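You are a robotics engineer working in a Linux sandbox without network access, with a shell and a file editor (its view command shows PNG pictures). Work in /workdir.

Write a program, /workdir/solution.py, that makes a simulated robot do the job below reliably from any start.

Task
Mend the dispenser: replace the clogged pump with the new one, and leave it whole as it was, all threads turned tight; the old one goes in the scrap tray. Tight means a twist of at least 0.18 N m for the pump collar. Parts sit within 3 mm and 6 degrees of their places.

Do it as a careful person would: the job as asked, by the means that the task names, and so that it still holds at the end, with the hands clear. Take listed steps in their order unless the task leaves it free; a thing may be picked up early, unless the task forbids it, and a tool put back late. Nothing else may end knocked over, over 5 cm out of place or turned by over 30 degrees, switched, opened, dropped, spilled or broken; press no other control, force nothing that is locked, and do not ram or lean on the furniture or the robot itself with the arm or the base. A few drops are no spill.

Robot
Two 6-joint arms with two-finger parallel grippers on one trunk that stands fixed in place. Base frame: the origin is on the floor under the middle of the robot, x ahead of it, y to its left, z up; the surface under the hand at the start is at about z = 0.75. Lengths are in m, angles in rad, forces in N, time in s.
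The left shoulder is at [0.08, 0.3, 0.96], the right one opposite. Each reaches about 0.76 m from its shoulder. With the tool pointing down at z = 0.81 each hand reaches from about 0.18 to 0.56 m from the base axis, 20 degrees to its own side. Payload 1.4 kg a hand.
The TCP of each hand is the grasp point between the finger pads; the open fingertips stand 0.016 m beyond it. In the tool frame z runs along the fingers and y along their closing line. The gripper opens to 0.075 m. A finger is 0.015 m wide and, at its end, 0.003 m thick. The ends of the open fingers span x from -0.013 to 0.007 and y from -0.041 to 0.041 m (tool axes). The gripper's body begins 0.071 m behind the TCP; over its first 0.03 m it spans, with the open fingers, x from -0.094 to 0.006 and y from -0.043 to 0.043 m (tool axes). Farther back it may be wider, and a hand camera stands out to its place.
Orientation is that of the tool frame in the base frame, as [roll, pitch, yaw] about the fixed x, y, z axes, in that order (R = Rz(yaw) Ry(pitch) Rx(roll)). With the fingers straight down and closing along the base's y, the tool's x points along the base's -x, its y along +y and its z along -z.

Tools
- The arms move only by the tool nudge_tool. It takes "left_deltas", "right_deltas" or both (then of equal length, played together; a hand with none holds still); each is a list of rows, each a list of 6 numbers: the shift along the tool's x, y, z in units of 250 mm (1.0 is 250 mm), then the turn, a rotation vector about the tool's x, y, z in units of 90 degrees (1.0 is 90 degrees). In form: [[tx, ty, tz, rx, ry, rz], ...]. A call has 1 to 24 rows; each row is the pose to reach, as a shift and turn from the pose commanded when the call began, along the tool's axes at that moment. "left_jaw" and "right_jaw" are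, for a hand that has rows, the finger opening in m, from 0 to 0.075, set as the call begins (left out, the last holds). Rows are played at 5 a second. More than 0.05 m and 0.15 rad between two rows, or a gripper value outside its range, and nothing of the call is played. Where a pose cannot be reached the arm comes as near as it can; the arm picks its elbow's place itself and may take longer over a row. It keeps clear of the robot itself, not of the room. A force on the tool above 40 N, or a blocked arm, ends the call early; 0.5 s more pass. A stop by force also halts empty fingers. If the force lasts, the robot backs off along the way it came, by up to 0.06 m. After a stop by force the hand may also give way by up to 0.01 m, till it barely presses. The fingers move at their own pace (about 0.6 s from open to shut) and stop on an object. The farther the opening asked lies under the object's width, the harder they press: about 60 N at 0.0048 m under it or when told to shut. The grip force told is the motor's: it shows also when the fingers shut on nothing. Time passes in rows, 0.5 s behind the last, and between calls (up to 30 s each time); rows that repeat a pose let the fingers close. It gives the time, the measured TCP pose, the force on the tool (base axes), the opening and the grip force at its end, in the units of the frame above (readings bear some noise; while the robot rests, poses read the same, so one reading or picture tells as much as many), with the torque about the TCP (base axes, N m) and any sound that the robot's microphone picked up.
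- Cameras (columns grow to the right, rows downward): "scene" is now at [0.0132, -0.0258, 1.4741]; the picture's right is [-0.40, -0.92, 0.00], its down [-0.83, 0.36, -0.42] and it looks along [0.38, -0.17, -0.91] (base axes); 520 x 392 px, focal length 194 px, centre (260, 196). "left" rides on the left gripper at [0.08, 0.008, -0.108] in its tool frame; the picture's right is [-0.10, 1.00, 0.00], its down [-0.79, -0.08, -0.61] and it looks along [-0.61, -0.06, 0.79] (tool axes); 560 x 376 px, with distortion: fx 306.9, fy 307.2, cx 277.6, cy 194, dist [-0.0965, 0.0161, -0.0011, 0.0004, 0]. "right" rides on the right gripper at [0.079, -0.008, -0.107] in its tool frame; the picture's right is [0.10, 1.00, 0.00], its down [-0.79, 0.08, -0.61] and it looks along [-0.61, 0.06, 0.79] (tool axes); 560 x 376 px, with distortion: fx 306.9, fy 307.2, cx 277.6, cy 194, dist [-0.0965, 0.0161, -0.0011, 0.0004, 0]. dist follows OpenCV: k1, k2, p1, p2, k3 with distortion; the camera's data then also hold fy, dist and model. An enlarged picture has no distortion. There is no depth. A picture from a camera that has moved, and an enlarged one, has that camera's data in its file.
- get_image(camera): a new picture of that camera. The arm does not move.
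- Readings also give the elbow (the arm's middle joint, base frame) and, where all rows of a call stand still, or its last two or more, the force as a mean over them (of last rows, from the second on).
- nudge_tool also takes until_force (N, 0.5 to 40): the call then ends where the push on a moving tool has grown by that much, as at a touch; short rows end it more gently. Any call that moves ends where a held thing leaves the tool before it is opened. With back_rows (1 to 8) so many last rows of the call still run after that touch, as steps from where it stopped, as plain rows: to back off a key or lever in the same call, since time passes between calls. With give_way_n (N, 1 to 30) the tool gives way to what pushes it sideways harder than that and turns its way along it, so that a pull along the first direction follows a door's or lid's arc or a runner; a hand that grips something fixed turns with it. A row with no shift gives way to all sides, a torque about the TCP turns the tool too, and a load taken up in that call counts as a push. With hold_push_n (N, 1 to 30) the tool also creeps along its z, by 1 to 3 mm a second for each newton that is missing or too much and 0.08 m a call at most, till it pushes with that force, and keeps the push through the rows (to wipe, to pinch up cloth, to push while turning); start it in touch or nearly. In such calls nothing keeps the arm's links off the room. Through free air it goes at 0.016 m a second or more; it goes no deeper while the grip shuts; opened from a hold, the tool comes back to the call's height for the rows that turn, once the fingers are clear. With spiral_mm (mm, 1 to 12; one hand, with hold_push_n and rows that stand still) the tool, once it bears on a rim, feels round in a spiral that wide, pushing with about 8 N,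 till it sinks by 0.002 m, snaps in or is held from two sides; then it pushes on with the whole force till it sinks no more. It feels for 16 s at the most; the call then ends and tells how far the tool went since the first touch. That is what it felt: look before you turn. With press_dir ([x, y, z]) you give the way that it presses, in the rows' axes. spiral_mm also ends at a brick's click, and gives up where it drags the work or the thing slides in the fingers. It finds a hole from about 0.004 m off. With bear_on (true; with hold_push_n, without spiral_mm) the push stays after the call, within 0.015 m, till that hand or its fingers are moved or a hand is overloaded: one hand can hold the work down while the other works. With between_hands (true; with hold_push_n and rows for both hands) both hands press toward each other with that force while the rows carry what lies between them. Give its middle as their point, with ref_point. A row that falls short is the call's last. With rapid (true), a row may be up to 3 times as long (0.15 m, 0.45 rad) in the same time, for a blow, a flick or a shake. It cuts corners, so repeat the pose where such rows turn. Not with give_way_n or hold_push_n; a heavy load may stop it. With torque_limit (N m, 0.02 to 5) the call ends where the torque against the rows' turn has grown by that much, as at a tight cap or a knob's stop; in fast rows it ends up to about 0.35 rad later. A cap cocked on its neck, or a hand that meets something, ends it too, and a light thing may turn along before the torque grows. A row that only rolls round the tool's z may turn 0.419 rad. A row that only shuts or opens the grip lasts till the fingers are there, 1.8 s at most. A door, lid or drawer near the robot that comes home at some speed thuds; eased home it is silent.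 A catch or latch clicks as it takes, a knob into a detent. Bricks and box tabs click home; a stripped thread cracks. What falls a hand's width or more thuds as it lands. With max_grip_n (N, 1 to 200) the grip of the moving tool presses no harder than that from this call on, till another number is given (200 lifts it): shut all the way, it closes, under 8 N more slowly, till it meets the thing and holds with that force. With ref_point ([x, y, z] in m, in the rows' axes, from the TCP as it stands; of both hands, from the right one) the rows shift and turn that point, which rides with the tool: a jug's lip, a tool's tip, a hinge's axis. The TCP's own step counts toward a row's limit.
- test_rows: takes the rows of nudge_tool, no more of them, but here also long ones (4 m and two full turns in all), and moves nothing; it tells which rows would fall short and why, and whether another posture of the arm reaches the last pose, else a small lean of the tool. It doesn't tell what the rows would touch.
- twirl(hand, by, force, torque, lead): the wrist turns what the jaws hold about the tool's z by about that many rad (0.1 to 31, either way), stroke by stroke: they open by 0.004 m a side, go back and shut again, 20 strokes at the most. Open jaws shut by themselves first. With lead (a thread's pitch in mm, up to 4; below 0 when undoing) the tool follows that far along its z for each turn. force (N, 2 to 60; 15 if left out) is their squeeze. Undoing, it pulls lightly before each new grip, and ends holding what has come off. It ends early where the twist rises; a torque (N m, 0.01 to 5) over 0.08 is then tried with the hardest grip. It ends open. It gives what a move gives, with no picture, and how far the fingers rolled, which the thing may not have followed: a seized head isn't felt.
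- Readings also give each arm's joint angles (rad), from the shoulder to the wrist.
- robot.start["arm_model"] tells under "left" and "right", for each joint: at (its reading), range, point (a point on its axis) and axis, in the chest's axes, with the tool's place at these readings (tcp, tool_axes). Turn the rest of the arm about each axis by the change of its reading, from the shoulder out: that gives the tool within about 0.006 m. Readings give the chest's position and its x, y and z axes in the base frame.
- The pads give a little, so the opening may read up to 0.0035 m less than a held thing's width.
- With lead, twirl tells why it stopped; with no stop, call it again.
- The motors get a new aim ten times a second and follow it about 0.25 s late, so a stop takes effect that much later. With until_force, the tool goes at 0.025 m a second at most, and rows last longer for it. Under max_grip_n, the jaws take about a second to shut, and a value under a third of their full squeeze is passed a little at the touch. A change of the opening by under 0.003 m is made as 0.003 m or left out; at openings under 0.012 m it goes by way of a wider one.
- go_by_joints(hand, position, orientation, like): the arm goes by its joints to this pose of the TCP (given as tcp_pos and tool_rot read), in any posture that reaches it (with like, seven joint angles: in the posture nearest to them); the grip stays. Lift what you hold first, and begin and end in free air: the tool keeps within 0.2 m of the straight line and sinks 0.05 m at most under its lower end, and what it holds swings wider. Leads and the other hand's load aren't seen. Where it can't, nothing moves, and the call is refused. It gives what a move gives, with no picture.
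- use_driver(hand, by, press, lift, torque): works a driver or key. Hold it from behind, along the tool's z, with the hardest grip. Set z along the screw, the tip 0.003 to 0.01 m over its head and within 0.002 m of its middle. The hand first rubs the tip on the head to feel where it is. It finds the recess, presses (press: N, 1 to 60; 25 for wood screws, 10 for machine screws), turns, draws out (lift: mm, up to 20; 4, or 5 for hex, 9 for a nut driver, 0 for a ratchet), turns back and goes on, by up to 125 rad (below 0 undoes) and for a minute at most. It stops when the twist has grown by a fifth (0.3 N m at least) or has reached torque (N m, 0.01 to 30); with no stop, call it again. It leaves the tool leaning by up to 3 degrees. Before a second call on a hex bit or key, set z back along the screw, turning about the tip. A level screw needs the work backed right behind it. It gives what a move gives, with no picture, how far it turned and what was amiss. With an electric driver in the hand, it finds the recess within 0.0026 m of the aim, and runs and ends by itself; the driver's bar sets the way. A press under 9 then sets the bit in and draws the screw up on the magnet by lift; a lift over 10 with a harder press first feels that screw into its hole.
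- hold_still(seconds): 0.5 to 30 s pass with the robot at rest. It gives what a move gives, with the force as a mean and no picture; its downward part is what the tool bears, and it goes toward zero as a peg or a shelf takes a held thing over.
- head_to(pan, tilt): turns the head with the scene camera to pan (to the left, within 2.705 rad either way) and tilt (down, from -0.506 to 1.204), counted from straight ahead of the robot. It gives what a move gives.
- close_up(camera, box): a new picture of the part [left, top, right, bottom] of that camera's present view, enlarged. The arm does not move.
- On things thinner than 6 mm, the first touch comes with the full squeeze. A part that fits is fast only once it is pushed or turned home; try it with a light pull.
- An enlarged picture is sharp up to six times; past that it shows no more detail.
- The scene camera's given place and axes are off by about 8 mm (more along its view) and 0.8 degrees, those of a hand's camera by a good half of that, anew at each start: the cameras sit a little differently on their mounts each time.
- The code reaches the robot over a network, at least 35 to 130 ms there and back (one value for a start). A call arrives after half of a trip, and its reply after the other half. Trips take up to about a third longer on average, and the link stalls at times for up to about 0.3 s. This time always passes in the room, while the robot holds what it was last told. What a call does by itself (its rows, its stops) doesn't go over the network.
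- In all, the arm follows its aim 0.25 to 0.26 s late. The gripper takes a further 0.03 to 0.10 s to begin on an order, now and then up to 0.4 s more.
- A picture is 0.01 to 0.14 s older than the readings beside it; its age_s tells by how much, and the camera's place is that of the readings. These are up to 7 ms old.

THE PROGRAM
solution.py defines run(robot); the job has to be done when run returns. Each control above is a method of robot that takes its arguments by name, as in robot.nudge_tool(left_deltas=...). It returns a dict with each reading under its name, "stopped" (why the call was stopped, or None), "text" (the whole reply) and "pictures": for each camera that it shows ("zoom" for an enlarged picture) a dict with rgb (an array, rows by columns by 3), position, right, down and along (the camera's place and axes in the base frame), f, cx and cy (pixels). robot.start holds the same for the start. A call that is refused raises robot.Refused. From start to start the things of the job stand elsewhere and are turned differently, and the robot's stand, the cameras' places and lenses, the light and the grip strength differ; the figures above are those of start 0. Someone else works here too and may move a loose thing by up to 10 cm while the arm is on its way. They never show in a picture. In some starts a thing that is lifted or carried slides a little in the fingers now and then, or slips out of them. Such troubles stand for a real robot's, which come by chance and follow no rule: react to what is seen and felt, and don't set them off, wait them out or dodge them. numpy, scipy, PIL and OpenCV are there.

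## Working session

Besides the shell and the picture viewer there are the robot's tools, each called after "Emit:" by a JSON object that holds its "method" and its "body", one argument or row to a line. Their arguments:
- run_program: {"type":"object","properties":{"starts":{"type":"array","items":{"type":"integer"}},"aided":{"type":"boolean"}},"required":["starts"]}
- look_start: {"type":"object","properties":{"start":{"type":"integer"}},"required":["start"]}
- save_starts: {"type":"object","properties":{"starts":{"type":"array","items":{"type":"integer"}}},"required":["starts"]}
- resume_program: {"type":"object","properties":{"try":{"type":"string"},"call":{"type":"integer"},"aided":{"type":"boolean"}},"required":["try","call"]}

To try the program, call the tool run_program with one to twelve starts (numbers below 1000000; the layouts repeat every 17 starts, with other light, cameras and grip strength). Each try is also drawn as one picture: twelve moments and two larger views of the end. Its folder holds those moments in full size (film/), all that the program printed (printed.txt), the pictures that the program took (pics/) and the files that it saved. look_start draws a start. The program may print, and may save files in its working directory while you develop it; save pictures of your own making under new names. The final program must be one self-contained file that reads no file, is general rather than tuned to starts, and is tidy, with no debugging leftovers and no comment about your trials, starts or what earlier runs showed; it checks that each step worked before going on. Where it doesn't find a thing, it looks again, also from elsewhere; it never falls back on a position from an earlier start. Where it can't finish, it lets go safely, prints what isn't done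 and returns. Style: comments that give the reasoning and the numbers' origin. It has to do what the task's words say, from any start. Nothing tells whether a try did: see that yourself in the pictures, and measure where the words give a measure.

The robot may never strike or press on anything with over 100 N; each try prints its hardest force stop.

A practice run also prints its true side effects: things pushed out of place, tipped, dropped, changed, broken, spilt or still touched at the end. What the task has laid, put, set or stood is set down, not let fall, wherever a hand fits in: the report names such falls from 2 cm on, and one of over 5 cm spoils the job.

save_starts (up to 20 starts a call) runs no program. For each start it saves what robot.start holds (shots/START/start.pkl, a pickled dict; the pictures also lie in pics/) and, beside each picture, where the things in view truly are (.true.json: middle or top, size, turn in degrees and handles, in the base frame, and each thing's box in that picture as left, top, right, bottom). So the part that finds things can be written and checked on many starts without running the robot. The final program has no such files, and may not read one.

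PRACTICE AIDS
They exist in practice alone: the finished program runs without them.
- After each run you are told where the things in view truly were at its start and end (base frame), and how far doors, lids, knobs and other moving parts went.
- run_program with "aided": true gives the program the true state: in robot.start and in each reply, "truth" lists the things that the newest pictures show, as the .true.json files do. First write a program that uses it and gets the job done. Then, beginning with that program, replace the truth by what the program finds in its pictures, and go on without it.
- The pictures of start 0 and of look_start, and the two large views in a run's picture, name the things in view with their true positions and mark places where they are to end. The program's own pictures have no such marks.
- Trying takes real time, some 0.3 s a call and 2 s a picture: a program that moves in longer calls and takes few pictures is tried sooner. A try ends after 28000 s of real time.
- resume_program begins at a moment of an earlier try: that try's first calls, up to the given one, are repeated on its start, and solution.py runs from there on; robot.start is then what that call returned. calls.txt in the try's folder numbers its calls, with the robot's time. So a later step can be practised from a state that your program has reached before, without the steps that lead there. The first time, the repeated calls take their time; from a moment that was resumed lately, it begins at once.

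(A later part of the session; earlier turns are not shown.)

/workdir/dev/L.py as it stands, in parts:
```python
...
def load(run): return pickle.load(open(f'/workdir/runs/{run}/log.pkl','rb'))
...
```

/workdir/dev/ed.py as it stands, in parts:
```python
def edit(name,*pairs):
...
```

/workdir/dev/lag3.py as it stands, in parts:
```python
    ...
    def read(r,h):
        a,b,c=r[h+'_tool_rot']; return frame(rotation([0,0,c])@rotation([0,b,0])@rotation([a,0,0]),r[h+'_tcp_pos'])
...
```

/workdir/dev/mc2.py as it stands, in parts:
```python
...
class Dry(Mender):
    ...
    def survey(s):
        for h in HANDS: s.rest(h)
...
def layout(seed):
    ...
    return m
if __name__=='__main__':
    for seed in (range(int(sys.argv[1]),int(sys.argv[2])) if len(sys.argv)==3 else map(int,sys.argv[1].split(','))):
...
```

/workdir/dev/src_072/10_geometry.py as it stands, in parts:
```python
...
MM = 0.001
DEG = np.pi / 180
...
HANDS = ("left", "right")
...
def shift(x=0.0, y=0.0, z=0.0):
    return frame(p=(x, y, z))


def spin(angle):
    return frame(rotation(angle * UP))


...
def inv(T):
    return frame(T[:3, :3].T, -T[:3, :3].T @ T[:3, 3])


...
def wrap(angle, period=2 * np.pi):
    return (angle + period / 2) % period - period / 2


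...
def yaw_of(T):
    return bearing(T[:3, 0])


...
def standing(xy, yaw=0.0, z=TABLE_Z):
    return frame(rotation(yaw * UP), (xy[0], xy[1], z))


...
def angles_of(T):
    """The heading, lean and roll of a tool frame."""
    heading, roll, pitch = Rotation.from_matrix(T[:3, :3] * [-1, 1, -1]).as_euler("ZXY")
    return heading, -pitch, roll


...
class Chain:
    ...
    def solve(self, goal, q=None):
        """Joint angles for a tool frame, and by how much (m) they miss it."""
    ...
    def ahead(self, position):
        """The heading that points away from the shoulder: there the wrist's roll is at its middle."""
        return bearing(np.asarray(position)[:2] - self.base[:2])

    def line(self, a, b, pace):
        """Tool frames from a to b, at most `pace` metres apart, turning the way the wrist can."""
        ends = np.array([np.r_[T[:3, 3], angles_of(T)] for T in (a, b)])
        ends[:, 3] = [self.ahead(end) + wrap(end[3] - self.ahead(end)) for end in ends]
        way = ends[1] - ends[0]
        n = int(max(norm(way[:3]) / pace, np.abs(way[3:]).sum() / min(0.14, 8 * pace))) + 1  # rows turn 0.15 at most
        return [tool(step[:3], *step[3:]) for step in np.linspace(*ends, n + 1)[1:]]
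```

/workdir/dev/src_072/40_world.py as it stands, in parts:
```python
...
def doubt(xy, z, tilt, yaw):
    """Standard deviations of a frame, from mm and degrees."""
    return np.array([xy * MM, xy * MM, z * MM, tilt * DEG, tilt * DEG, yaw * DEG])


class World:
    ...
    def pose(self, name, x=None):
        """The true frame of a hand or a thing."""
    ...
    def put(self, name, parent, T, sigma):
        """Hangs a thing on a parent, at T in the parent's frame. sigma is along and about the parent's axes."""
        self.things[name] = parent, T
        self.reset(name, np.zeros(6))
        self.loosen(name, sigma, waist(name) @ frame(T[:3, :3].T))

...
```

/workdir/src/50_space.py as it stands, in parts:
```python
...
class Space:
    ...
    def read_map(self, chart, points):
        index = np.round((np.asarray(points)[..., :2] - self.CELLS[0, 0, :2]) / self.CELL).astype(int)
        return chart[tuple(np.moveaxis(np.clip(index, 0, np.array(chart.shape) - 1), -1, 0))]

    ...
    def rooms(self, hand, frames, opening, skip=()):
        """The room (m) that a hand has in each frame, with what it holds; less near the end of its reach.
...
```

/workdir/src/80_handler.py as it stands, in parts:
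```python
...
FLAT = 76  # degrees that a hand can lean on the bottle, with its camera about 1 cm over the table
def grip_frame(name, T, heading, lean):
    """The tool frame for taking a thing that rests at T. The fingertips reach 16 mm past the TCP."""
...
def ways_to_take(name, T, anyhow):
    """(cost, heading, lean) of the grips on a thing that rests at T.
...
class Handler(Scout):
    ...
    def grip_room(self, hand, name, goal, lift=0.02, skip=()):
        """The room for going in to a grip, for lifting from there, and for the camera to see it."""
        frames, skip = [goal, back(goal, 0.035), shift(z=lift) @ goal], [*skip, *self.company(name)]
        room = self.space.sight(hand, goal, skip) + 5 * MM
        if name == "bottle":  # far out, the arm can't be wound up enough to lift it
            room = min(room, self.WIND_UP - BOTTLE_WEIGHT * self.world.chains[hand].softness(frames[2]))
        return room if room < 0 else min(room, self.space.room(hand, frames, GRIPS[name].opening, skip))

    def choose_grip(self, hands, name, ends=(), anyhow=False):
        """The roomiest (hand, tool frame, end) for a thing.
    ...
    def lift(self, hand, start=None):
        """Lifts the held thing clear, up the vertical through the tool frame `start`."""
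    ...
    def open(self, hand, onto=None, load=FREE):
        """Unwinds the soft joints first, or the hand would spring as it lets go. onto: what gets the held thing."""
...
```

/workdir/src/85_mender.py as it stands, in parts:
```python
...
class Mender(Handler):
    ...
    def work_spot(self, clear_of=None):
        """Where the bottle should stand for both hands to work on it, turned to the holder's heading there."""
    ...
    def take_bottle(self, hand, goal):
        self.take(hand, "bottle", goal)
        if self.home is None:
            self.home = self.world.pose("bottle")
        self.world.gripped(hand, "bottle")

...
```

```bash
cd /workdir; f=$(ls shots/*/pics/*scene*.true.json shots/*/*scene*.true.json 2>/dev/null| head -1); echo $f; head -c 1500 $f; echo; cat src/20_shapes.py
```

```text
shots/0/pics/000_scene.true.json
{"time_s": 0.0, "things": [{"name": "hand wash dispenser", "centre": [0.384, -0.127, 0.81], "size": [0.058, 0.058, 0.121], "yaw": -57.0, "tilt": 0, "foot_top_z": [0.75, 0.871], "box": [235, 169, 254, 192]}, {"name": "new pump", "centre": [0.422, 0.195, 0.826], "size": [0.027, 0.027, 0.136], "yaw": -82.0, "tilt": 0, "foot_top_z": [0.758, 0.894], "box": [149, 187, 161, 198]}, {"name": "pump head", "centre": [0.38, -0.129, 0.904], "size": [0.022, 0.03, 0.022], "yaw": -57.0, "tilt": 0, "foot_top_z": [0.893, 0.915], "box": [240, 160, 248, 168]}, {"name": "pump collar", "centre": [0.384, -0.127, 0.867], "size": [0.038, 0.038, 0.021], "yaw": -57.0, "tilt": 0, "foot_top_z": [0.857, 0.878], "box": [239, 165, 249, 175]}, {"name": "dust cover", "centre": [0.384, -0.127, 0.884], "size": [0.054, 0.054, 0.078], "yaw": -57.0, "tilt": 0, "foot_top_z": [0.845, 0.923], "box": [235, 155, 251, 179]}, {"name": "disp scrap", "top": [0.345, -0.354, 0.754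], "size": [0.184, 0.114], "yaw": -127.0}, {"name": "scrap tray", "centre": [0.345, -0.354, 0.759], "size": [0.19, 0.12, 0.018], "yaw": -127.0, "tilt": 0, "foot_top_z": [0.75, 0.768], "box": [274, 156, 322, 189]}, {"name": "green spares tray", "centre": [0.422, 0.195, 0.793], "size": [0.11, 0.11, 0.086], "yaw": -82.0, "tilt": 0, "foot_top_z": [0.75, 0.836], "box": [149, 186, 185, 221]}, {"name": "crumpled wet wipe", "centre": [0.594, -0.326, 0.762], "corners": [[0.651, -0.299, 0.753], [0.528, -0.287, 0.778], [0.536, -0.356, 0.76], [0.654, -0.367, 0.


# ------------------------------------------------------------------ shapes
# Every thing is a few convex solids. Sizes are in mm, measured in enlarged
# pictures; z runs up from each thing's own foot.

class Solid:
    """The convex hull of some rings of points.

    colour: what its inside looks like (see likeness); creases: rings that show
    as an edge also within the outline; clear: it hides nothing; weight: how
    far its edges are trusted."""

    def __init__(self, rings, colour=None, creases=(), clear=False, weight=1.0):
        self.points = np.concatenate(rings)
        self.colour, self.clear, self.weight = colour, clear, weight
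        ends = np.cumsum([0] + [len(r) for r in rings])
        self.loops = [np.arange(ends[k], ends[k + 1]) for k in creases]
        faces = ConvexHull(self.points).equations
        self.faces = faces[np.unique(faces.round(4), axis=0, return_index=True)[1]]
        self.middle = self.points.mean(0)
        self.radius = norm(self.points - self.middle).max()
        # Points on and just under its skin, a centimetre apart, stand for it as an obstacle.
        low, high = self.points.min(0), self.points.max(0)
        grid = lattice(*[np.linspace(a, b, int((b - a) / 0.01) + 2) for a, b in zip(low, high)]).reshape(-1, 3)
        self.skin = np.vstack([self.points, grid[np.abs(self.outside(grid) + 3 * MM) < 4 * MM]])

    def outside(self, points):
        """About how far points lie outside of it."""
        return (points @ self.faces[:, :3].T + self.faces[:, 3]).max(1)

    def gap(self, T, points):
        """How near the points come to it when it lies at T, up to 5 cm."""
        near = points[norm(points - apply(T, self.middle)) < self.radius + 0.05]
        return self.outside(apply(inv(T), near)).min(initial=0.05)

    def hides(self, eye, points, margin):
        """Which points it hides from the eye, when shrunk by the margin."""
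        rays = points - eye
        near = norm(np.cross(rays, self.middle - eye)) < (self.radius + abs(margin)) * norm(rays)
        slope = rays[near] @ self.faces[:, :3].T
        with np.errstate(divide="ignore", invalid="ignore"):
            t = -(self.faces[:, :3] @ eye + self.faces[:, 3] + margin) / slope
        enter = np.where(slope < 0, t, 0).max(1, initial=0)
        near[near] = enter < np.where(slope > 0, t, 1).min(1, initial=1)
        return near


def lattice(*axes):
    return np.stack(np.meshgrid(*axes, indexing="ij"), -1)


def ring(z, half_x, half_y, radius, n=8):
    """A level rectangle with rounded corners, or a circle."""
    if radius >= half_x:
        angle = (np.arange(4 * n) + 0.5) * np.pi / 2 / n
    else:
        angle = (np.linspace(0, np.pi / 2, n) + np.arange(4)[:, None] * np.pi / 2).ravel()
    x = np.repeat([1, -1, -1, 1], n) * (half_x - radius) + radius * np.cos(angle)
    y = np.repeat([1, 1, -1, -1], n) * (half_y - radius) + radius * np.sin(angle)
    return np.c_[x, y, np.full(4 * n, z)] * MM


def lathe(*profile, x=0, **looks):
    """A round solid from (z, radius) pairs."""
    return Solid([ring(z, r, r, r, 10) + [x * MM, 0, 0] for z, r in profile], **looks)


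def slab(*profile, **looks):
    """A solid from (z, half x, half y, corner radius) sections."""
    return Solid([ring(*section) for section in profile], **looks)


def box(xs, ys, zs, **looks):
    corners = [(xs[0], ys[0]), (xs[1], ys[0]), (xs[1], ys[1]), (xs[0], ys[1])]
    return Solid([np.array([(x, y, z) for x, y in corners]) * MM for z in zs], **looks)


def finger(side):
    """A finger as it shows, in the tool frame at zero opening: (z, inner y, outer y, back x)."""
    sections = ((16, 0, 3.05, -4.8), (-9.9, 0.58, 7.6, -27.5), (-48, 1.73, 23.5, -54), (-63, 2, 25, -80))
    rings = [np.array([(6, y0, z), (6, y1, z), (x, min(y1, y0 + 3), z), (x, y0, z)]) * [MM, side * MM, MM]
             for z, y0, y1, x in sections]
    return [Solid(rings[k:k + 2], "black") for k in range(3)]


def finger_bulk(side):
    """A finger as it bumps into things: its hollow back counts as filled. (z, outer y, back x)."""
    return Solid([np.array([(6, 0, z), (6, y, z), (x, y, z), (x, 0, z)]) * [MM, side * MM, MM]
                  for z, y, x in ((16, 3, -5), (-50, 25, -90), (-63, 25, -90))])


FINGERS = {side: finger(side) for side in (-1, 1)}
FINGER_BULK = {side: finger_bulk(side) for side in (-1, 1)}
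# The rack that the fingers ride on, the body with the wrist, and the camera.
PALM = [box((-94, 6), (-43, 43), (-85, -63)), lathe((-85, 30), (-140, 30), x=-44),
        box((67, 93), (-13, 13), (-121, -90))]
# The wrist's two motors, about the axis that the hand rolls on.
WRIST = [box((-82, 30), (-35, 35), (-200, -130)), box((-45, 35), (-60, 60), (-265, -200))]
ROLL_AXIS = shift(x=-0.044)
# Dip tube, body, flange, boss and stem.
PUMP = [lathe((0, 2.4), (62, 2.4)), lathe((62, 3.5), (70, 8.5), (100, 8.5)),
        lathe((100, 13.5), (103.2, 13.5), creases=[1]), lathe((103.2, 7), (113.4, 7), (115, 5.9)),
        lathe((115, 4.3), (134.4, 4.3), (136, 3.2))]
NOZZLE = Solid([ring(z, 3.6 - bevel, 5.85 - bevel, 1, 3) - [0, 13.85 * MM, 0]
                for z, bevel in ((13.9, 1), (14.9, 0), (19.2, 0), (20.2, 1))], creases=[2])
SHAPES = {
    # Body, the ring that takes the cover, the neck and its mouth.
    "bottle": [slab((0, 27, 27, 8), (2, 29, 29, 10), (92.5, 29, 29, 10), (95, 27.7, 27.7, 13), colour="teal"),
               lathe((95, 23.8), (101.6, 23.8), (102.5, 22.8), weight=0.5),
               lathe((102, 14), (121, 14), weight=0.5), lathe((120.9, 10), (121.1, 10), weight=0.5)],
    "cover": [lathe((0, 27), (78, 27), clear=True, creases=[1], weight=0.6)],
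    "head": [lathe((-0.4, 11.1), (20.4, 11.1), (22, 9.7), creases=[2]), NOZZLE],
    # Body, and the rims of its two holes.
    "collar": [lathe((0, 19), (19.5, 19), (21, 18.2), creases=[2], weight=0.6),
               *(lathe((z - 0.1, r), (z + 0.1, r), weight=0.6, clear=True) for z, r in ((21, 8), (0, 14.6)))],
    "old pump": PUMP,
    "new pump": PUMP,
    "spares": [slab((0, 51.4, 51.4, 8), (16, 55, 55, 9), colour="green"),
               box((-21.8, 21.8), (-21.8, 21.8), (3, 86), creases=[1], weight=0.4)],  # the block with the new pump
    "scrap": [slab((0, 91.7, 56.7, 8), (17, 95, 60, 10), (18, 94.5, 59.5, 10), colour="red", creases=[1],
                   clear=True)],
}
# Height (m) of each part's foot over the bottle's foot in the whole dispenser, and of the spare over its tray's.
SEAT = {"old pump": 0.021, "new pump": 0.021, "collar": 0.107, "head": 0.143, "cover": 0.095}
SPARE_SEAT = 0.008
SCRAP_FLOOR = 0.004
PUMP_LYING = 83.6 * DEG  # from upright, when it lies on its flange and the end of its tube
PUMP_ON_RIM = 100 * DEG  # with its tube over a tray's rim
HEAD_ROLL = 23 * DEG  # on its side, the head rolls till its nozzle touches the table


def hand_bulk(T, opening):
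    """(solid, frame) pairs of a hand."""
    return [(FINGER_BULK[side], T @ shift(y=side * opening / 2)) for side in (-1, 1)] + [(s, T) for s in PALM]


def wrist_bulk(T, q):
    return [(solid, T @ ROLL_AXIS @ spin(-q[-1])) for solid in WRIST]


def skin(bulk):
    return np.vstack([np.zeros((0, 3))] + [apply(T, solid.skin) for solid, T in bulk])


def behind(bulk, eye, points, margin):
    """Which points some (solid, frame) pairs hide from the eye, when grown by the margin."""
    return np.any([solid.hides(apply(inv(T), eye), apply(inv(T), points), -margin) for solid, T in bulk], 0)


def bulk_at(name, T):
    return [(solid, T) for solid in SHAPES[name]]


def waist(name):
    """The frame on a thing's axis, half way up."""
    return shift(z=max(solid.points[:, 2].max() for solid in SHAPES[name]) / 2)


def resting(name, T):
    """The frame T raised or lowered so that the thing touches the table."""
    return shift(z=TABLE_Z - skin(bulk_at(name, T))[:, 2].min()) @ T


def tumbled(T):
    return tilt_of(T) > 45 * DEG


def rest_tilts(name):
    """The tilts in which a thing can rest on the table, the handiest first."""
    return [PUMP_LYING] if "pump" in name else [0.0] if name == "bottle" else [0.0, np.pi / 2, np.pi]


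def lying_in_scrap(x, y, turn):
    """The frame, in the tray's, of a pump that lies with its middle over (x, y); that is 9 mm off the floor."""
    return shift(x, y, SCRAP_FLOOR + 0.009) @ spin(turn) @ tip(PUMP_LYING) @ inv(waist("old pump"))


def attitudes(name):
    """The ways in which a part can come to rest after a fall, each as a turned frame."""
    for tilt in rest_tilts(name) + [PUMP_ON_RIM] * ("pump" in name):
        lying = 0 < tilt < np.pi
        rolls = (HEAD_ROLL, np.pi - HEAD_ROLL) if lying and name == "head" else (0,)
        for heading in range(0, 360, 15 if "pump" in name else 30) if lying or name == "head" else (0,):
            yield from (spin(heading * DEG) @ tip(tilt) @ spin(roll) for roll in rolls)
```

```bash
cd /workdir; python3 - <<'E'
import json,glob
seen={}
for f in glob.glob('/workdir/shots/*/pics/*scene*.true.json'):
    st=int(f.split('/shots/')[1].split('/')[0]); d=json.load(open(f))
    seen.setdefault(st%17,d)
for k in sorted(seen):
    L=seen[k]['things']
    print(k,[ (t['centre'][:2],t['yaw']) for t in L if t['name'] in('hand wash dispenser','green spares tray','scrap tray')])
E
cat src/60_rig.py
```

```text
0 [([0.384, -0.127], -57.0), ([0.345, -0.354], -127.0), ([0.422, 0.195], -82.0)]
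1 [([0.407, 0.029], -51.0), ([0.433, -0.36], -69.0), ([0.49, 0.33], -56.0)]
2 [([0.459, 0.171], -164.0), ([0.446, 0.327], -67.0), ([0.367, -0.294], -105.0)]
3 [([0.434, -0.132], -73.0), ([0.478, -0.396], -74.0), ([0.547, 0.206], -64.0)]
4 [([0.5, 0.136], -47.0), ([0.508, 0.401], -125.0), ([0.452, -0.176], -101.0)]
5 [([0.435, 0.193], -123.0), ([0.483, 0.354], -76.0), ([0.457, -0.265], -91.0)]
6 [([0.408, 0.053], -99.0), ([0.451, 0.292], -67.0), ([0.37, -0.369], -59.0)]
7 [([0.3, 0.167], -66.0), ([0.397, 0.393], -59.0), ([0.347, -0.179], -85.0)]
8 [([0.341, -0.074], -81.0), ([0.332, -0.357], -88.0), ([0.409, 0.167], -57.0)]
9 [([0.505, 0.114], -49.0), ([0.493, -0.332], -81.0), ([0.553, 0.345], -94.0)]
10 [([0.462, 0.227], -67.0), ([0.465, -0.294], -64.0), ([0.579, 0.306], -84.0)]
11 [([0.531, 0.244], -48.0), ([0.415, -0.298], -118.0), ([0.5, 0.4], -96.0)]
12 [([0.417, -0.098], -54.0), ([0.393, 0.188], -77.0), ([0.377, -0.457], -99.0)]
13 [([0.489, 0.082], -160.0), ([0.371, -0.328], -84.0), ([0.491, 0.288], -67.0)]
14 [([0.451, 0.198], -114.0), ([0.33, -0.266], -120.0), ([0.425, 0.348], -80.0)]
15 [([0.394, 0.18], -31.0), ([0.43, -0.233], -79.0), ([0.465, 0.445], -74.0)]
16 [([0.364, 0.158], -74.0), ([0.429, 0.296], -56.0), ([0.381, -0.265], -72.0)]


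# --------------------------------------------------------------------- rig

FREE = np.zeros(3)  # no force on the tool


class Rig:
    """The robot, moved in true coordinates."""

    WIND_UP = 0.055  # m that the command may lead the tool; from 0.06 m the robot takes the arm for blocked
    ROW_UNITS = np.repeat([0.25, np.pi / 2], 3)

    def __init__(self, robot):
        self.robot, self.world = robot, World(robot.start)
        self.space = Space(self.world)
        self.aim = dict(self.world.read)  # the commanded poses, from which rows count
        self.heard = ""

    def call(self, name, **arguments):
        try:
            reply = getattr(self.robot, name)(**arguments)
        except self.robot.Refused as refusal:
            raise Trouble(f"the robot refused {name}: {refusal}")
        self.world.note(reply)
        self.heard += str(reply.get("heard", ""))
        return reply

    def force(self, hand):
        return np.array(self.world.readings[hand + "_contact_force"])

    def rows(self, hand, aims):
        return {hand + "_deltas": [list(untwist(inv(self.aim[hand]) @ T) / self.ROW_UNITS) for T in aims]}

    def play(self, hand, aims, jaw=None, **options):
        """Commands one pose after the other."""
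        if jaw is not None:
            options[hand + "_jaw"] = float(jaw)
        for first in range(0, len(aims), 24):
            part = aims[first:first + 24]
            reply = self.call("nudge_tool", **self.rows(hand, part), **options)
            self.aim[hand] = part[-1]
            if reply["stopped"] or "out of reach" in reply["text"]:
                # A stop leaves both hands commanded to where they are.
                self.aim.update({h: self.world.read[h] for h in (HANDS if reply["stopped"] else [hand])})
                raise Trouble(f"the {hand} hand was stopped: {reply['stopped'] or 'out of reach'}")

    def aim_for(self, hand, goal, load):
        """The command that brings a hand to a true frame.

        load: the force on the tool there, which the soft joints must be wound
        up against. With None they stay wound up as they are."""
        read, now, aim = self.world.as_read(hand, goal), self.world.read[hand], self.aim[hand]
        if load is None:
            return frame(read[:3, :3] @ now[:3, :3].T @ aim[:3, :3], aim[:3, 3] + read[:3, 3] - now[:3, 3])
        chain = self.world.chains[hand]
        q, _ = chain.solve(read, self.world.q[hand])
        T, _, J = chain.forward(q)
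        return read @ inv(T) @ chain.forward(q - J[:3].T @ load / chain.STIFFNESS)[0]

    def move(self, hand, *goals, load=None, pace=0.03, **options):
        """In straight lines through true frames, `pace` metres a row."""
        aims = [self.aim[hand]]
        for goal in goals:
            aims += self.world.chains[hand].line(aims[-1], self.aim_for(hand, goal, load), pace)
        self.play(hand, aims[1:] + aims[-1:] * (2 if len(aims) > 4 else 0), **options)  # a long move rings out

    def edge_to(self, hand, goal, skip=()):
        """A short move. At the end of its reach the hand leans and shifts, in the plane between its fingers."""
        heading, lean, roll = angles_of(goal)
        changes = sorted(lattice([0, 0.02, -0.02], np.array([0, 12, -12, 24, -24]) * DEG).reshape(-1, 2),
                         key=lambda change: np.abs(change) @ [1, 0.08])
        for k, (ahead, more) in enumerate(changes):
            T = tool(goal[:3, 3] + ahead * toward(heading), heading, lean + more, roll)
            if k == 0 or self.space.room(hand, [T], self.world.width(hand), skip) > -3 * MM:
                aims = self.world.chains[hand].line(self.aim[hand], self.aim_for(hand, T, FREE), 0.02)
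                if "short" not in self.call("test_rows", **self.rows(hand, aims))["text"]:
                    return self.move(hand, T, load=FREE, pace=0.01)
        raise Trouble(f"the {hand} arm is at the end of its reach")

    def bear(self, hand, load):
        """Stays where it is, under this force on the tool."""
        self.move(hand, self.world.pose(hand), load=load, pace=0.008)

    def settle(self, hand, goal, within=MM):
        """The soft joints stop short, so the rest of the way is asked for again."""
        for _ in range(4):
            now = self.world.pose(hand)
            miss = (goal - now)[:3, 3] * [1, 1, 0.4]  # friction holds the height more loosely
            if norm(miss) < within and norm(untwist(inv(now) @ goal)[3:]) < 15 * within:
                return
            if norm(self.force(hand)) > 14:  # friction and the bottle give up to 10 N
                self.bear(hand, FREE)
                raise Trouble(f"something is in the {hand} hand's way")
            self.move(hand, goal)

    def travel(self, hand, goal, jaw=None, load=FREE, skip=(), pace=0.03):
        """To a true frame by a free way."""
        opening = max(self.world.width(hand), jaw or 0)
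        self.move(hand, *self.space.route(hand, goal, opening, skip), load=load, jaw=jaw, pace=pace)
        if norm(self.world.place(hand) - goal[:3, 3]) > 0.02:
            raise Trouble(f"something holds the {hand} hand back")

    def jaws(self, hand, opening, force=None):
        options = {} if force is None else {"max_grip_n": force}
        self.play(hand, [self.aim[hand]], opening, **options)

    def lower(self, hand, goal, depth=0.012):
        """Down the vertical through a true frame till the hand is held up, `depth` past it at most.

        Returns how far above the frame it stopped. Friction both stalls the joints for a
        while and reads as up to 3 N, so it takes a stall and a push together."""
        above = lambda: self.world.place(hand)[2] - goal[2, 3]
        still, step = 0, 0.004
        while above() > -depth and still < (2 if self.force(hand)[2] > 3 else 12):
            before = above()
            self.move(hand, shift(z=before - step) @ goal, pace=0.004)
            still = still + 1 if before - above() < 0.35 * step else 0
        return above()
```

```bash
cd /workdir/dev; cat > /tmp/map.py <<'E'
import sys
x=float(sys.argv[1]); sys.argv=['x']
src=open('/workdir/dev/mc2.py').read().split("if __name__")[0]
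exec(src)
m=layout(34); w=m.world; m.survey()
w.put('spares',None,standing((0.55,0.42),0),doubt(1,1,.1,1))
print('x',x,'edge', m.space.read_map(m.space.to_edge,np.array([x,0.1])))
for y in np.arange(-0.15,0.27,0.05):
    row=[]
    for yaw in range(0,90,15):
        T=standing((x,y),yaw*DEG); w.put('bottle',None,T,doubt(1,1,.1,1))
        r=max(m.grip_room(hand,'bottle',grip_frame('bottle',T,h,l)) for hand in HANDS for c,h,l in ways_to_take('bottle',T,False) if abs(wrap(h))<110*DEG)
        row.append(round(r/MM))
    print('  y %.2f'%y,row)
E
for x in 0.25 0.27 0.29 0.31 0.33; do OMP_NUM_THREADS=1 python3 /tmp/map.py $x > /tmp/map_$x.txt & done; wait; cat /tmp/map_0.*.txt; nproc
```

```text
seed 34 layout 0 {'bottle': (0.294, 0.084, 137), 'spares': (0.407, 0.219, 36), 'scrap': (0.361, -0.345, 92)}
x 0.25 edge 0.07
  y -0.15 [12, 2, -1, -4, -1, 25]
  y -0.10 [12, 25, -1, -4, -1, 25]
  y -0.05 [12, 25, -1, -4, -1, 25]
  y 0.00 [12, 25, -1, -4, -1, 25]
  y 0.05 [12, 25, -1, -4, -1, 25]
  y 0.10 [12, 25, -1, -4, -1, 25]
  y 0.15 [12, 25, -1, -4, -1, 2]
  y 0.20 [12, 23, -1, -4, -1, 2]
  y 0.25 [12, 19, -1, -4, -1, 2]
seed 34 layout 0 {'bottle': (0.294, 0.084, 137), 'spares': (0.407, 0.219, 36), 'scrap': (0.361, -0.345, 92)}
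x 0.27 edge 0.089999996
  y -0.15 [25, 16, -9, -1, -14, 25]
  y -0.10 [25, 25, -9, -1, -14, 25]
  y -0.05 [25, 25, -9, -1, -14, 25]
  y 0.00 [25, 25, -9, -1, -13, 25]
  y 0.05 [25, 25, -9, -1, -10, 25]
  y 0.10 [25, 25, -9, -1, -10, 25]
  y 0.15 [25, 25, -9, -1, -10, 16]
  y 0.20 [19, 23, -9, -1, -10, 16]
  y 0.25 [15, 19, -8, -1, -10, 13]
seed 34 layout 0 {'bottle': (0.294, 0.084, 137), 'spares': (0.407, 0.219, 36), 'scrap': (0.361, -0.345, 92)}
x 0.29 edge 0.11
  y -0.15 [25, 20, 7, -12, 1, 25]
  y -0.10 [25, 25, 7, -12, 0, 25]
  y -0.05 [25, 25, 7, -12, 5, 25]
  y 0.00 [25, 25, 5, -12, 5, 25]
  y 0.05 [25, 25, 5, -12, 7, 25]
  y 0.10 [25, 25, 0, -12, 7, 25]
  y 0.15 [25, 25, 1, -12, 7, 20]
  y 0.20 [19, 25, 5, -12, 7, 17]
  y 0.25 [15, 19, 7, -12, 7, 13]
seed 34 layout 0 {'bottle': (0.294, 0.084, 137), 'spares': (0.407, 0.219, 36), 'scrap': (0.361, -0.345, 92)}
x 0.31 edge 0.13
  y -0.15 [25, 20, 19, -6, 10, 25]
  y -0.10 [25, 23, 22, -6, 8, 25]
  y -0.05 [25, 25, 24, -6, 15, 25]
  y 0.00 [25, 25, 25, -11, 25, 25]
  y 0.05 [25, 25, 15, -6, 24, 25]
  y 0.10 [25, 25, 8, -6, 22, 23]
  y 0.15 [25, 25, 10, -6, 19, 20]
  y 0.20 [19, 25, 16, -6, 15, 16]
  y 0.25 [15, 18, 25, -6, 12, 12]
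seed 34 layout 0 {'bottle': (0.294, 0.084, 137), 'spares': (0.407, 0.219, 36), 'scrap': (0.361, -0.345, 92)}
x 0.33 edge 0.14999999
  y -0.15 [25, 19, 18, 13, 18, 25]
  y -0.10 [25, 23, 21, 14, 16, 25]
  y -0.05 [25, 25, 24, 9, 23, 25]
  y 0.00 [25, 25, 25, 9, 25, 25]
  y 0.05 [25, 25, 23, 9, 24, 25]
  y 0.10 [25, 25, 16, 14, 21, 23]
  y 0.15 [25, 25, 18, 13, 18, 19]
  y 0.20 [19, 25, 24, 10, 15, 16]
  y 0.25 [14, 18, 25, 9, 11, 12]
2
```

```bash
cd /workdir/dev; cp -r ../src src_076; cat > /tmp/e.py <<'E'
from ed import edit
edit('80', '''    if name == "bottle":  # high enough''', '''    if name == "bottle" and lean < 0:  # from beyond it, with the rack 8 mm beside the cover and the camera 15 mm over it
        up, short = 78, -39 - lean / DEG
    elif name == "bottle":  # high enough''')
edit('80', '''        headings, leans = [(0, yaw_of(T) + k * np.pi / 2) for k in range(4)], (FLAT, 67, 58)
    elif name == "head":''', '''        # Close to the robot the hand may have no room behind it. Leaning back it has, but its camera sees less.
        leans = (0, FLAT), (3, 67), (6, 58), (50, -30), (53, -24)
        return [(cost * MM, yaw_of(T) + k * np.pi / 2, lean * DEG) for k in range(4) for cost, lean in leans]
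    if name == "head":''')
E
PYTHONPATH=. python3 /tmp/e.py; for x in 0.25 0.29 0.31; do OMP_NUM_THREADS=1 python3 /tmp/map.py $x > /tmp/map_$x.txt & done; wait; cat /tmp/map_0.{25,29,31}.txt; OMP_NUM_THREADS=1 python3 mc2.py 34,59; cat ../src/70_scout.py
```

```text
seed 34 layout 0 {'bottle': (0.294, 0.084, 137), 'spares': (0.407, 0.219, 36), 'scrap': (0.361, -0.345, 92)}
x 0.25 edge 0.07
  y -0.15 [25, 22, 25, 25, 25, 25]
  y -0.10 [24, 25, 25, 25, 25, 25]
  y -0.05 [17, 25, 25, 25, 25, 25]
  y 0.00 [12, 25, 25, 25, 25, 25]
  y 0.05 [17, 25, 25, 25, 25, 25]
  y 0.10 [24, 25, 25, 25, 25, 25]
  y 0.15 [25, 25, 25, 25, 25, 22]
  y 0.20 [25, 25, 25, 25, 25, 25]
  y 0.25 [25, 25, 25, 25, 25, 25]
seed 34 layout 0 {'bottle': (0.294, 0.084, 137), 'spares': (0.407, 0.219, 36), 'scrap': (0.361, -0.345, 92)}
x 0.29 edge 0.11
  y -0.15 [25, 25, 25, 25, 25, 25]
  y -0.10 [25, 25, 25, 25, 25, 25]
  y -0.05 [25, 25, 25, 25, 25, 25]
  y 0.00 [25, 25, 25, 25, 25, 25]
  y 0.05 [25, 25, 25, 25, 25, 25]
  y 0.10 [25, 25, 25, 25, 25, 25]
  y 0.15 [25, 25, 25, 25, 25, 25]
  y 0.20 [25, 25, 25, 25, 25, 25]
  y 0.25 [25, 25, 25, 25, 25, 25]
seed 34 layout 0 {'bottle': (0.294, 0.084, 137), 'spares': (0.407, 0.219, 36), 'scrap': (0.361, -0.345, 92)}
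x 0.31 edge 0.13
  y -0.15 [25, 25, 25, 25, 25, 25]
  y -0.10 [25, 25, 25, 25, 25, 25]
  y -0.05 [25, 25, 25, 25, 25, 25]
  y 0.00 [25, 25, 25, 25, 25, 25]
  y 0.05 [25, 25, 25, 25, 25, 25]
  y 0.10 [25, 25, 19, 25, 25, 25]
  y 0.15 [25, 25, 25, 25, 25, 25]
  y 0.20 [25, 25, 25, 25, 25, 25]
  y 0.25 [25, 25, 25, 25, 25, 25]
seed 34 layout 0 {'bottle': (0.294, 0.084, 137), 'spares': (0.407, 0.219, 36), 'scrap': (0.361, -0.345, 92)}
the left hand has no free way; looking again
   at ['strip', 'take_off', 'steady', 'carry_to', 'carry_bottle', 'set_down', 'bring', 'travel', 'route', 'best']
the left hand has no free way; looking again
   at ['strip', 'take_off', 'steady', 'carry_to', 'carry_bottle', 'set_down', 'bring', 'travel', 'route', 'best']
the left hand has no free way; looking again
   at ['strip', 'take_off', 'steady', 'carry_to', 'carry_bottle', 'set_down', 'bring', 'travel', 'route', 'best']
the left hand has no free way; looking again
   at ['strip', 'take_off', 'steady', 'carry_to', 'carry_bottle', 'set_down', 'bring', 'travel', 'route', 'best']
not done: the new pump is not fitted; the collar is not fitted; the head is not fitted; the cover is not fitted; the old pump was not seen in the scrap tray
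   47 s
seed 59 layout 8 {'bottle': (0.294, 0.11, -141), 'spares': (0.393, 0.25, 1), 'scrap': (0.356, -0.357, 114)}
the right hand has no free way; looking again
   at ['strip', 'take_off', 'steady', 'take_bottle', 'take', 'travel', 'route', 'best']
the dispenser is mended
   49 s


# ------------------------------------------------------------------- scout

def square_turns(T):
    """Frames to try for a square thing whose turn isn't known; a fit mends the 8 degrees that are left."""
    return [T @ spin(turn * DEG) for turn in range(-45, 45, 15)]


class Scout(Rig):
    """The robot's eyes."""

    SEEN = 0.42  # share of an outline that lies on edges; where the thing isn't, chance gives up to 0.3
    SURE = 0.62  # below this, a wider search may well find a better place
    FAR = 0.5 * MM, 4 * MM, 15 * MM  # how far a thing is taken to have moved unseen, at each wider search

    def __init__(self, robot):
        super().__init__(robot)
        self.astray = {"scrap", "spares", "bottle"}  # things that have to be looked for
        self.fallen = set()  # parts that may not be upright any more
        self.lenses = {camera: View(picture) for camera, picture in robot.start["pictures"].items()}

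    def whole_picture(self, camera):
        return self.world.note_view(camera, View(self.call("get_image", camera=camera)["pictures"][camera]))

    def picture(self, camera, points, margin):
        """A picture, enlarged to some points of the room and `margin` metres round them."""
        lens, points = self.lenses[camera], apply(inv(self.world.camera(camera)), points)
        pixels, pad = lens.pixels(points), lens.f * margin / max(points[:, 2].min(), 0.05)
        low, high = np.clip([pixels.min(0) - pad, pixels.max(0) + pad], 0, lens.size)
        size = lens.size * np.clip(((high - low) / lens.size).max(), 1 / 6 if camera == "scene" else 1 / 3, 1)
        if size[0] > 0.85 * lens.size[0]:
            return self.whole_picture(camera)
        corner = np.clip((low + high - size) / 2, 0, lens.size - size)
        reply = self.call("close_up", camera=camera, box=[int(v) for v in np.r_[corner, corner + size]])
        return self.world.note_view(camera, View(reply["pictures"]["zoom"]))

    def see(self, camera, *names, around=None, margin=0.012):
        """Looks at things and all that is on them. Returns the fit if they are there, give or take a little.

        around: points to enlarge the picture to, if not to all of these things."""
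        world = self.world
        roots = list(dict.fromkeys(map(world.root, names)))
        names = [name for root in roots for name in world.family(root)]
        view = self.picture(camera, world.skin(*names) if around is None else around, margin)
        tries, known, doubted = [], world.P, Counter()
        for far in self.FAR:
            world.P = known.copy()
            if camera in HANDS:  # the gears' play, and the picture's age
                world.loosen(camera + " rest", min(far, 3 * MM) * np.repeat([1, 4], 3))
            for root in roots:
                world.shake(root, self.FAR[doubted[root]])
            fit, basis = world.match(camera, view, names)
            if len(tries) < 2 or fit.found > self.SURE:  # so wide a search always finds something
                tries.append((fit.score - 3 * sum(doubted.values()), world.P, fit, basis))
            poor = [root for root in roots if fit.share[root] < self.SURE]
            if not poor:
                break
            doubted.update(poor)
        _, world.P, fit, basis = max(tries, key=lambda entry: entry[0])
        if fit.found < self.SEEN or fit.score < 6:
            world.P = known
            return None
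        world.accept(fit, basis)
        return fit

    def must_see(self, camera, name, *more, **options):
        """As see; the second picture, if one is needed, is a wider one."""
        fit = self.see(camera, name, *more, **options) or self.see(camera, name, *more, margin=0.04)
        if not fit:
            if self.world.parent(self.world.root(name)) is None:
                self.astray.add(self.world.root(name))
            raise Trouble(f"the {name} is not where it was")
        return fit

    def choose(self, camera, name, suspects, least=SEEN):
        """Tries a thing in several places. Keeps the best and returns its frame, if one is good.

        suspects: (picture, parent, frame, doubt) of each."""
        world, tries = self.world, []
        with world.supposing():
            for view, *place in suspects:
                world.put(name, *place)
                fit, basis = world.match(camera, view, world.family(name))
                if min(fit.found, fit.share[name]) > least and fit.gain[name] > 6:
                    tries.append((fit.gain[name] - 0.5 * fit.z @ fit.z, place, fit, basis))
        if not tries:
            return None
        _, place, fit, basis = max(tries, key=lambda entry: entry[0])
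        world.put(name, *place)
        world.accept(fit, basis)
        self.astray.discard(name)
        return place[1]

    def table_picture(self):
        """The part of the table that the hands reach, and a little more."""
        self.call("head_to", pan=0, tilt=1.1)
        self.whole_picture("scene")  # for where the camera is now
        return self.picture("scene", lattice([0.17, 0.7], [-0.62, 0.56], [TABLE_Z]).reshape(-1, 3), 0)

    def on_table(self, camera, overview, name):
        """Suspects for a lost thing, picked by colour, each place in a picture that is enlarged to it."""
        world, places = self.world, []
        if SHAPES[name][0].colour:
            for T in likely_places(overview, world.camera(camera), name):
                if name == "bottle":  # of a square's four like turns, the last known one is kept
                    off = yaw_of(world.pose(name)) - yaw_of(T)
                    T = T @ spin(off - wrap(off, np.pi / 2))
                places.append(square_turns(T))
        else:
            turned = list(attitudes(name)) if name in self.fallen else [np.eye(4)]
            places = self.space.patches(camera, overview, name, turned)
        for frames in places:
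            view = self.picture(camera, skin([pair for T in frames for pair in bulk_at(name, T)]), 0.04)
            # The height is left loose at first: an outline that is 1 % too large would put it 7 mm too near.
            yield from ((view, None, T, doubt(10, 5, 0.5, 8)) for T in frames)

    def fallen_back(self, camera, name):
        """Suspects for a part that may have dropped onto the bottle or into the block that it was over."""
        world, last = self.world, self.world.pose(name)
        for parent, z in (("bottle", SEAT.get(name)), ("spares", SPARE_SEAT if name == "new pump" else None)):
            if z and norm((last - world.pose(parent))[:2, 3]) < 0.04 and (fit := self.see(camera, parent, margin=0.06)):
                turn = spin(yaw_of(last) - yaw_of(world.pose(parent)))
                yield from ((fit.view, parent, shift(z=z + more) @ turn, doubt(1, 3, 3, 5)) for more in (0, 0.01))

    def in_scrap(self, camera):
        """Suspects for the old pump in the scrap tray."""
        fit = self.see(camera, "scrap")
        return [(fit.view, "scrap", lying_in_scrap(0, y, turn * DEG), doubt(11, 2, 1, 8)) for turn in range(0, 360, 15)
                if fit for y in ((-0.025, 0, 0.025) if abs(wrap(turn, 180)) <= 15 else (0,))]

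    def check_scrap(self):
        """The old pump counts as in the tray only if all of it is within the rim."""
        world, rim = self.world, SHAPES["scrap"][0].points.max(0)
        if (np.abs(apply(inv(world.pose("scrap")), world.skin("old pump"))) > rim)[:, :2].any():
            world.rehang("old pump", None)

    def locate(self, camera, overview, name):
        """Looks for a lost thing wherever it may be. Tells whether it was found."""
        suspects = [*self.on_table(camera, overview, name), *self.fallen_back(camera, name)]
        T = self.choose(camera, name, suspects + (self.in_scrap(camera) if name == "old pump" else []))
        if T is not None and self.world.parent(name) is None:
            self.world.shake(name, 3 * MM)
            self.world.rests(name, T)
        elif self.world.parent(name) == "scrap":
            self.check_scrap()
        return T is not None

    def in_sight(self, camera, T, spots):
        """Which spots a camera in the frame T has in its picture, clear of the known things and of its fingers."""
        world, lens = self.world, self.lenses[camera]
        bulk = [pair for name in world.things for pair in world.bulk(name)]
        if camera in HANDS:
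            bulk += hand_bulk(T @ inv(world.mounts[camera]), 0.075)[:3]
        return lens.holds(lens.pixels(apply(inv(T), spots)), 25) & ~behind(bulk, T[:3, 3], spots, 0.015)

    def lookouts(self, place):
        """Yields (hand, tool frame) pairs, each to see the most of what is still unseen of the table round a place."""
        world, space = self.world, self.space
        spots = space.CELLS[::4, ::4][space.to_edge[::4, ::4] > 0]
        spots = spots[norm((spots - place)[:, :2]) < 0.25]
        odds = 1 / (1 + (norm((spots - place)[:, :2]) / 0.12) ** 6)  # it is moved 0.1 m, or rolls farther
        odds *= 0.05 ** self.in_sight("scene", world.camera("scene"), spots)
        # The fingers stay over the dispenser's top, and over the leaflet's while it isn't known where that is.
        views = [(hand, tool([*(place - distance * toward(heading))[:2], z], heading, lean * DEG))
                 for hand in HANDS if not world.held(hand) for z in (1.05, 0.98)[:1 + space.charted]
                 for heading in np.arange(0, 360, 15) * DEG
                 for distance, lean in ((0.05, 0), (0.13, 15), (0.21, 25), (0.3, 30))]
        sights = [self.in_sight(hand, T @ world.mounts[hand], spots) for hand, T in views]
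        while True:
            options = [(-0.05 * (sight @ odds) / odds.sum() + 0.05, k) for k, sight in enumerate(sights)]
            k = best(options, lambda k: space.room(views[k][0], views[k][1:], 0.075, HANDS), 0,
                     "there is no other side to look from")
            odds *= 0.2 ** sights.pop(k)
            yield views.pop(k)
```

```bash
cd /workdir/dev; cat > /tmp/why.py <<'E'
import sys
sys.argv=['x']
src=open('/workdir/dev/mc2.py').read().split("if __name__")[0]
exec(src)
for seed in (34,59):
    m=layout(seed); w=m.world; m.survey()
    T=w.pose('bottle'); spot=m.work_spot(); print('spot',spot[:2,3].round(3),yaw_of(spot)/DEG)
    hand,goal,end=m.choose_grip(HANDS,'bottle',[(0, spot @ spin(k * np.pi / 2)) for k in range(4)])
    g2=end@inv(T)@goal
    print(hand,np.array(angles_of(goal))/DEG,np.array(angles_of(g2))/DEG, w.chains[hand].ahead(T[:3,3])/DEG)
    m.take_bottle(hand,goal); m.lift(hand)
    fr=w.chains[hand].line(w.pose(hand),shift(z=.025)@g2,.025)
    print([round(r/MM) for r in m.space.rooms(hand,fr,.058)])
    for F in fr: print(np.array(angles_of(F)).round(2)/DEG//1, w.chains[hand].solve(F)[0].round(2))
E
OMP_NUM_THREADS=1 python3 /tmp/why.py; sed -n 95,195p ../src/10_geometry.py
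```

```text
seed 34 layout 0 {'bottle': (0.294, 0.084, 137), 'spares': (0.407, 0.219, 36), 'scrap': (0.361, -0.345, 92)}
spot [0.36 0.08] 35.0
left [ 47.06012353 -30.           0.        ] [-1.45000000e+02 -3.00000000e+01  1.27222187e-14] -42.75575134059445
[10, 12, -5, -15, -15, -5, -7, -22, -39, -53, -60, -61, -54, -41, -23, -7, 1, 10, 20, 32, 37, 36, 33, 31]
[ 38. -30.   0.] [0.38 0.6  1.78 1.04 1.12 1.  ]
[ 30. -30.   0.] [0.4  0.67 1.67 1.13 1.15 0.87]
[ 22. -30.   0.] [0.43 0.73 1.56 1.22 1.19 0.76]
[ 14. -30.   0.] [0.46 0.8  1.45 1.31 1.23 0.65]
[  6. -30.   0.] [0.49 0.85 1.35 1.38 1.28 0.55]
[ -2. -30.   0.] [0.52 0.91 1.25 1.45 1.33 0.45]
[-10. -30.   0.] [0.56 0.96 1.16 1.52 1.38 0.35]
[-18. -30.   0.] [0.59 1.   1.08 1.54 1.43 0.26]
[-26. -30.   0.] [0.62 1.04 1.01 1.54 1.48 0.16]
[-34. -30.   0.] [0.66 1.06 0.95 1.54 1.53 0.07]
[-42. -30.   0.] [ 0.69  1.08  0.91  1.54  1.58 -0.02]
[-49. -30.   0.] [ 0.73  1.08  0.91  1.54  1.63 -0.11]
[-57. -30.   0.] [ 0.76  1.07  0.93  1.54  1.69 -0.2 ]
[-65. -30.   0.] [ 0.8   1.05  0.97  1.54  1.74 -0.3 ]
[-73. -30.   0.] [ 0.83  1.02  1.03  1.54  1.79 -0.39]
[-81. -30.   0.] [ 0.86  0.98  1.1   1.51  1.84 -0.49]
[-89. -30.   0.] [ 0.89  0.93  1.19  1.45  1.89 -0.6 ]
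[-97. -30.   0.] [ 0.91  0.88  1.28  1.37  1.93 -0.71]
[-105.  -30.    0.] [ 0.93  0.82  1.38  1.29  1.97 -0.83]
[-113.  -30.    0.] [ 0.95  0.76  1.48  1.19  2.01 -0.95]
[-121.  -30.    0.] [ 0.97  0.7   1.59  1.09  2.04 -1.08]
[-129.  -30.    0.] [ 0.98  0.63  1.7   0.98  2.07 -1.22]
[-137.  -30.    0.] [ 0.99  0.56  1.81  0.87  2.09 -1.38]
[-145.  -30.    0.] [ 0.99  0.5   1.92  0.75  2.09 -1.54]
seed 59 layout 8 {'bottle': (0.294, 0.11, -141), 'spares': (0.393, 0.25, 1), 'scrap': (0.356, -0.357, 114)}
spot [0.36 0.11] 42.5
right [-50.61996256 -24.           0.        ] [-47.5 -24.    0. ] 60.25687519357682
[42, 42, 21]
[-50. -25.   0.] [0.76 0.85 1.26 1.   1.15 1.63]
[-49. -25.   0.] [0.72 0.94 1.09 1.11 1.15 1.57]
[-48. -25.   0.] [0.7  1.06 0.87 1.24 1.15 1.52]
def toward(angle):
    return np.array([np.cos(angle), np.sin(angle), 0.0])


def bearing(v):
    return np.arctan2(v[1], v[0])


def yaw_of(T):
    return bearing(T[:3, 0])


def tilt_of(T):
    return np.arccos(np.clip(T[2, 2], -1, 1))


def standing(xy, yaw=0.0, z=TABLE_Z):
    return frame(rotation(yaw * UP), (xy[0], xy[1], z))


def tool(position, heading, lean=0.0, roll=0.0):
    """Fingers down, their tips then swung by `lean` toward `heading`, and by `roll` sideways.

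    They close across the heading, and the camera is behind them."""
    return frame(rotation(heading * UP) @ rotation([roll, 0, 0]) @ rotation([0, np.pi - lean, 0]), position)


def angles_of(T):
    """The heading, lean and roll of a tool frame."""
    heading, roll, pitch = Rotation.from_matrix(T[:3, :3] * [-1, 1, -1]).as_euler("ZXY")
    return heading, -pitch, roll


def back(T, distance):
    """A tool frame drawn back along its fingers."""
    return T @ shift(z=-distance)


class Chain:
    """One arm's six joints, from the model in robot.start."""

    JOINTS = [0, 1, 3, 4, 5, 6]  # the third of the seven that are told is fixed
    STIFFNESS = np.array([75, 75, 75, 10, 10, 10.0])  # N m / rad: the joints' torque over their lag

    def __init__(self, model, chest):
        pick = lambda key: np.array(model[key], float)[self.JOINTS]
        self.zero, self.limits = pick("at"), pick("range")
        self.points = pick("point") + chest
        self.axes = pick("axis") / norm(pick("axis"))[:, None]
        self.tcp = frame(square_up(np.array(model["tool_axes"]).T), np.array(model["tcp"]) + chest)
        self.base = self.points[0]

    def forward(self, q):
        """Tool frame, joint places and the Jacobian about the TCP."""
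        T, points, axes = np.eye(4), [], []
        for point, axis, turn in zip(self.points, self.axes, q - self.zero):
            points.append(apply(T, point))
            axes.append(T[:3, :3] @ axis)
            R = rotation(axis * turn)
            T = T @ frame(R, point - R @ point)
        T, points, axes = T @ self.tcp, np.array(points), np.array(axes)
        return T, points, np.vstack([np.cross(axes, T[:3, 3] - points).T, axes.T])

    def solve(self, goal, q=None):
        """Joint angles for a tool frame, and by how much (m) they miss it."""
        if q is None:  # begin with the shoulder facing the wrist and the wrist at the goal's lean
            swing = bearing(apply(goal, [-0.05, 0, -0.2]) - self.base)
            heading, lean, _ = angles_of(goal)
            turn = wrap(heading - swing)
            q = self.zero + [-swing, 0, 0, -lean * np.cos(turn), 0, turn * np.cos(lean)]
        lever = np.repeat([1, 0.2], 3)  # turns count at about the hand's length
        for _ in range(40):
            T, _, J = self.forward(q)
            miss = lever * np.r_[goal[:3, 3] - T[:3, 3], rotation_vector(goal[:3, :3] @ T[:3, :3].T)]
            J = lever[:, None] * J
            step = np.linalg.solve(J.T @ J + 1e-4 * np.eye(6), J.T @ miss)
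            last, q = q, np.clip(q + step * min(1, 0.4 / (np.abs(step).max() + 1e-9)), *self.limits.T)
            if np.abs(q - last).max() < 5e-4:
                break
        return q, norm(miss)

    def ease(self, q, miss):
        """How far (rad) the joints stay from their ends, and the elbow from all but straight."""
        return min((q - self.limits[:, 0]).min(), (self.limits[:, 1] - q).min(), q[2] - 0.55) - 10 * miss

    def softness(self, goal):
        """How far (m) the tool gives way up or down for each newton."""
        levers = self.forward(self.solve(goal)[0])[2][2]
        return levers @ (levers / self.STIFFNESS)

    def ahead(self, position):
        """The heading that points away from the shoulder: there the wrist's roll is at its middle."""
        return bearing(np.asarray(position)[:2] - self.base[:2])

    def line(self, a, b, pace):
        """Tool frames from a to b, at most `pace` metres apart, turning the way the wrist can."""
        ends = np.array([np.r_[T[:3, 3], angles_of(T)] for T in (a, b)])
        ends[:, 3] = [self.ahead(end) + wrap(end[3] - self.ahead(end)) for end in ends]
        way = ends[1] - ends[0]
        n = int(max(norm(way[:3]) / pace, np.abs(way[3:]).sum() / min(0.14, 8 * pace))) + 1  # rows turn 0.15 at most
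        return [tool(step[:3], *step[3:]) for step in np.linspace(*ends, n + 1)[1:]]
```

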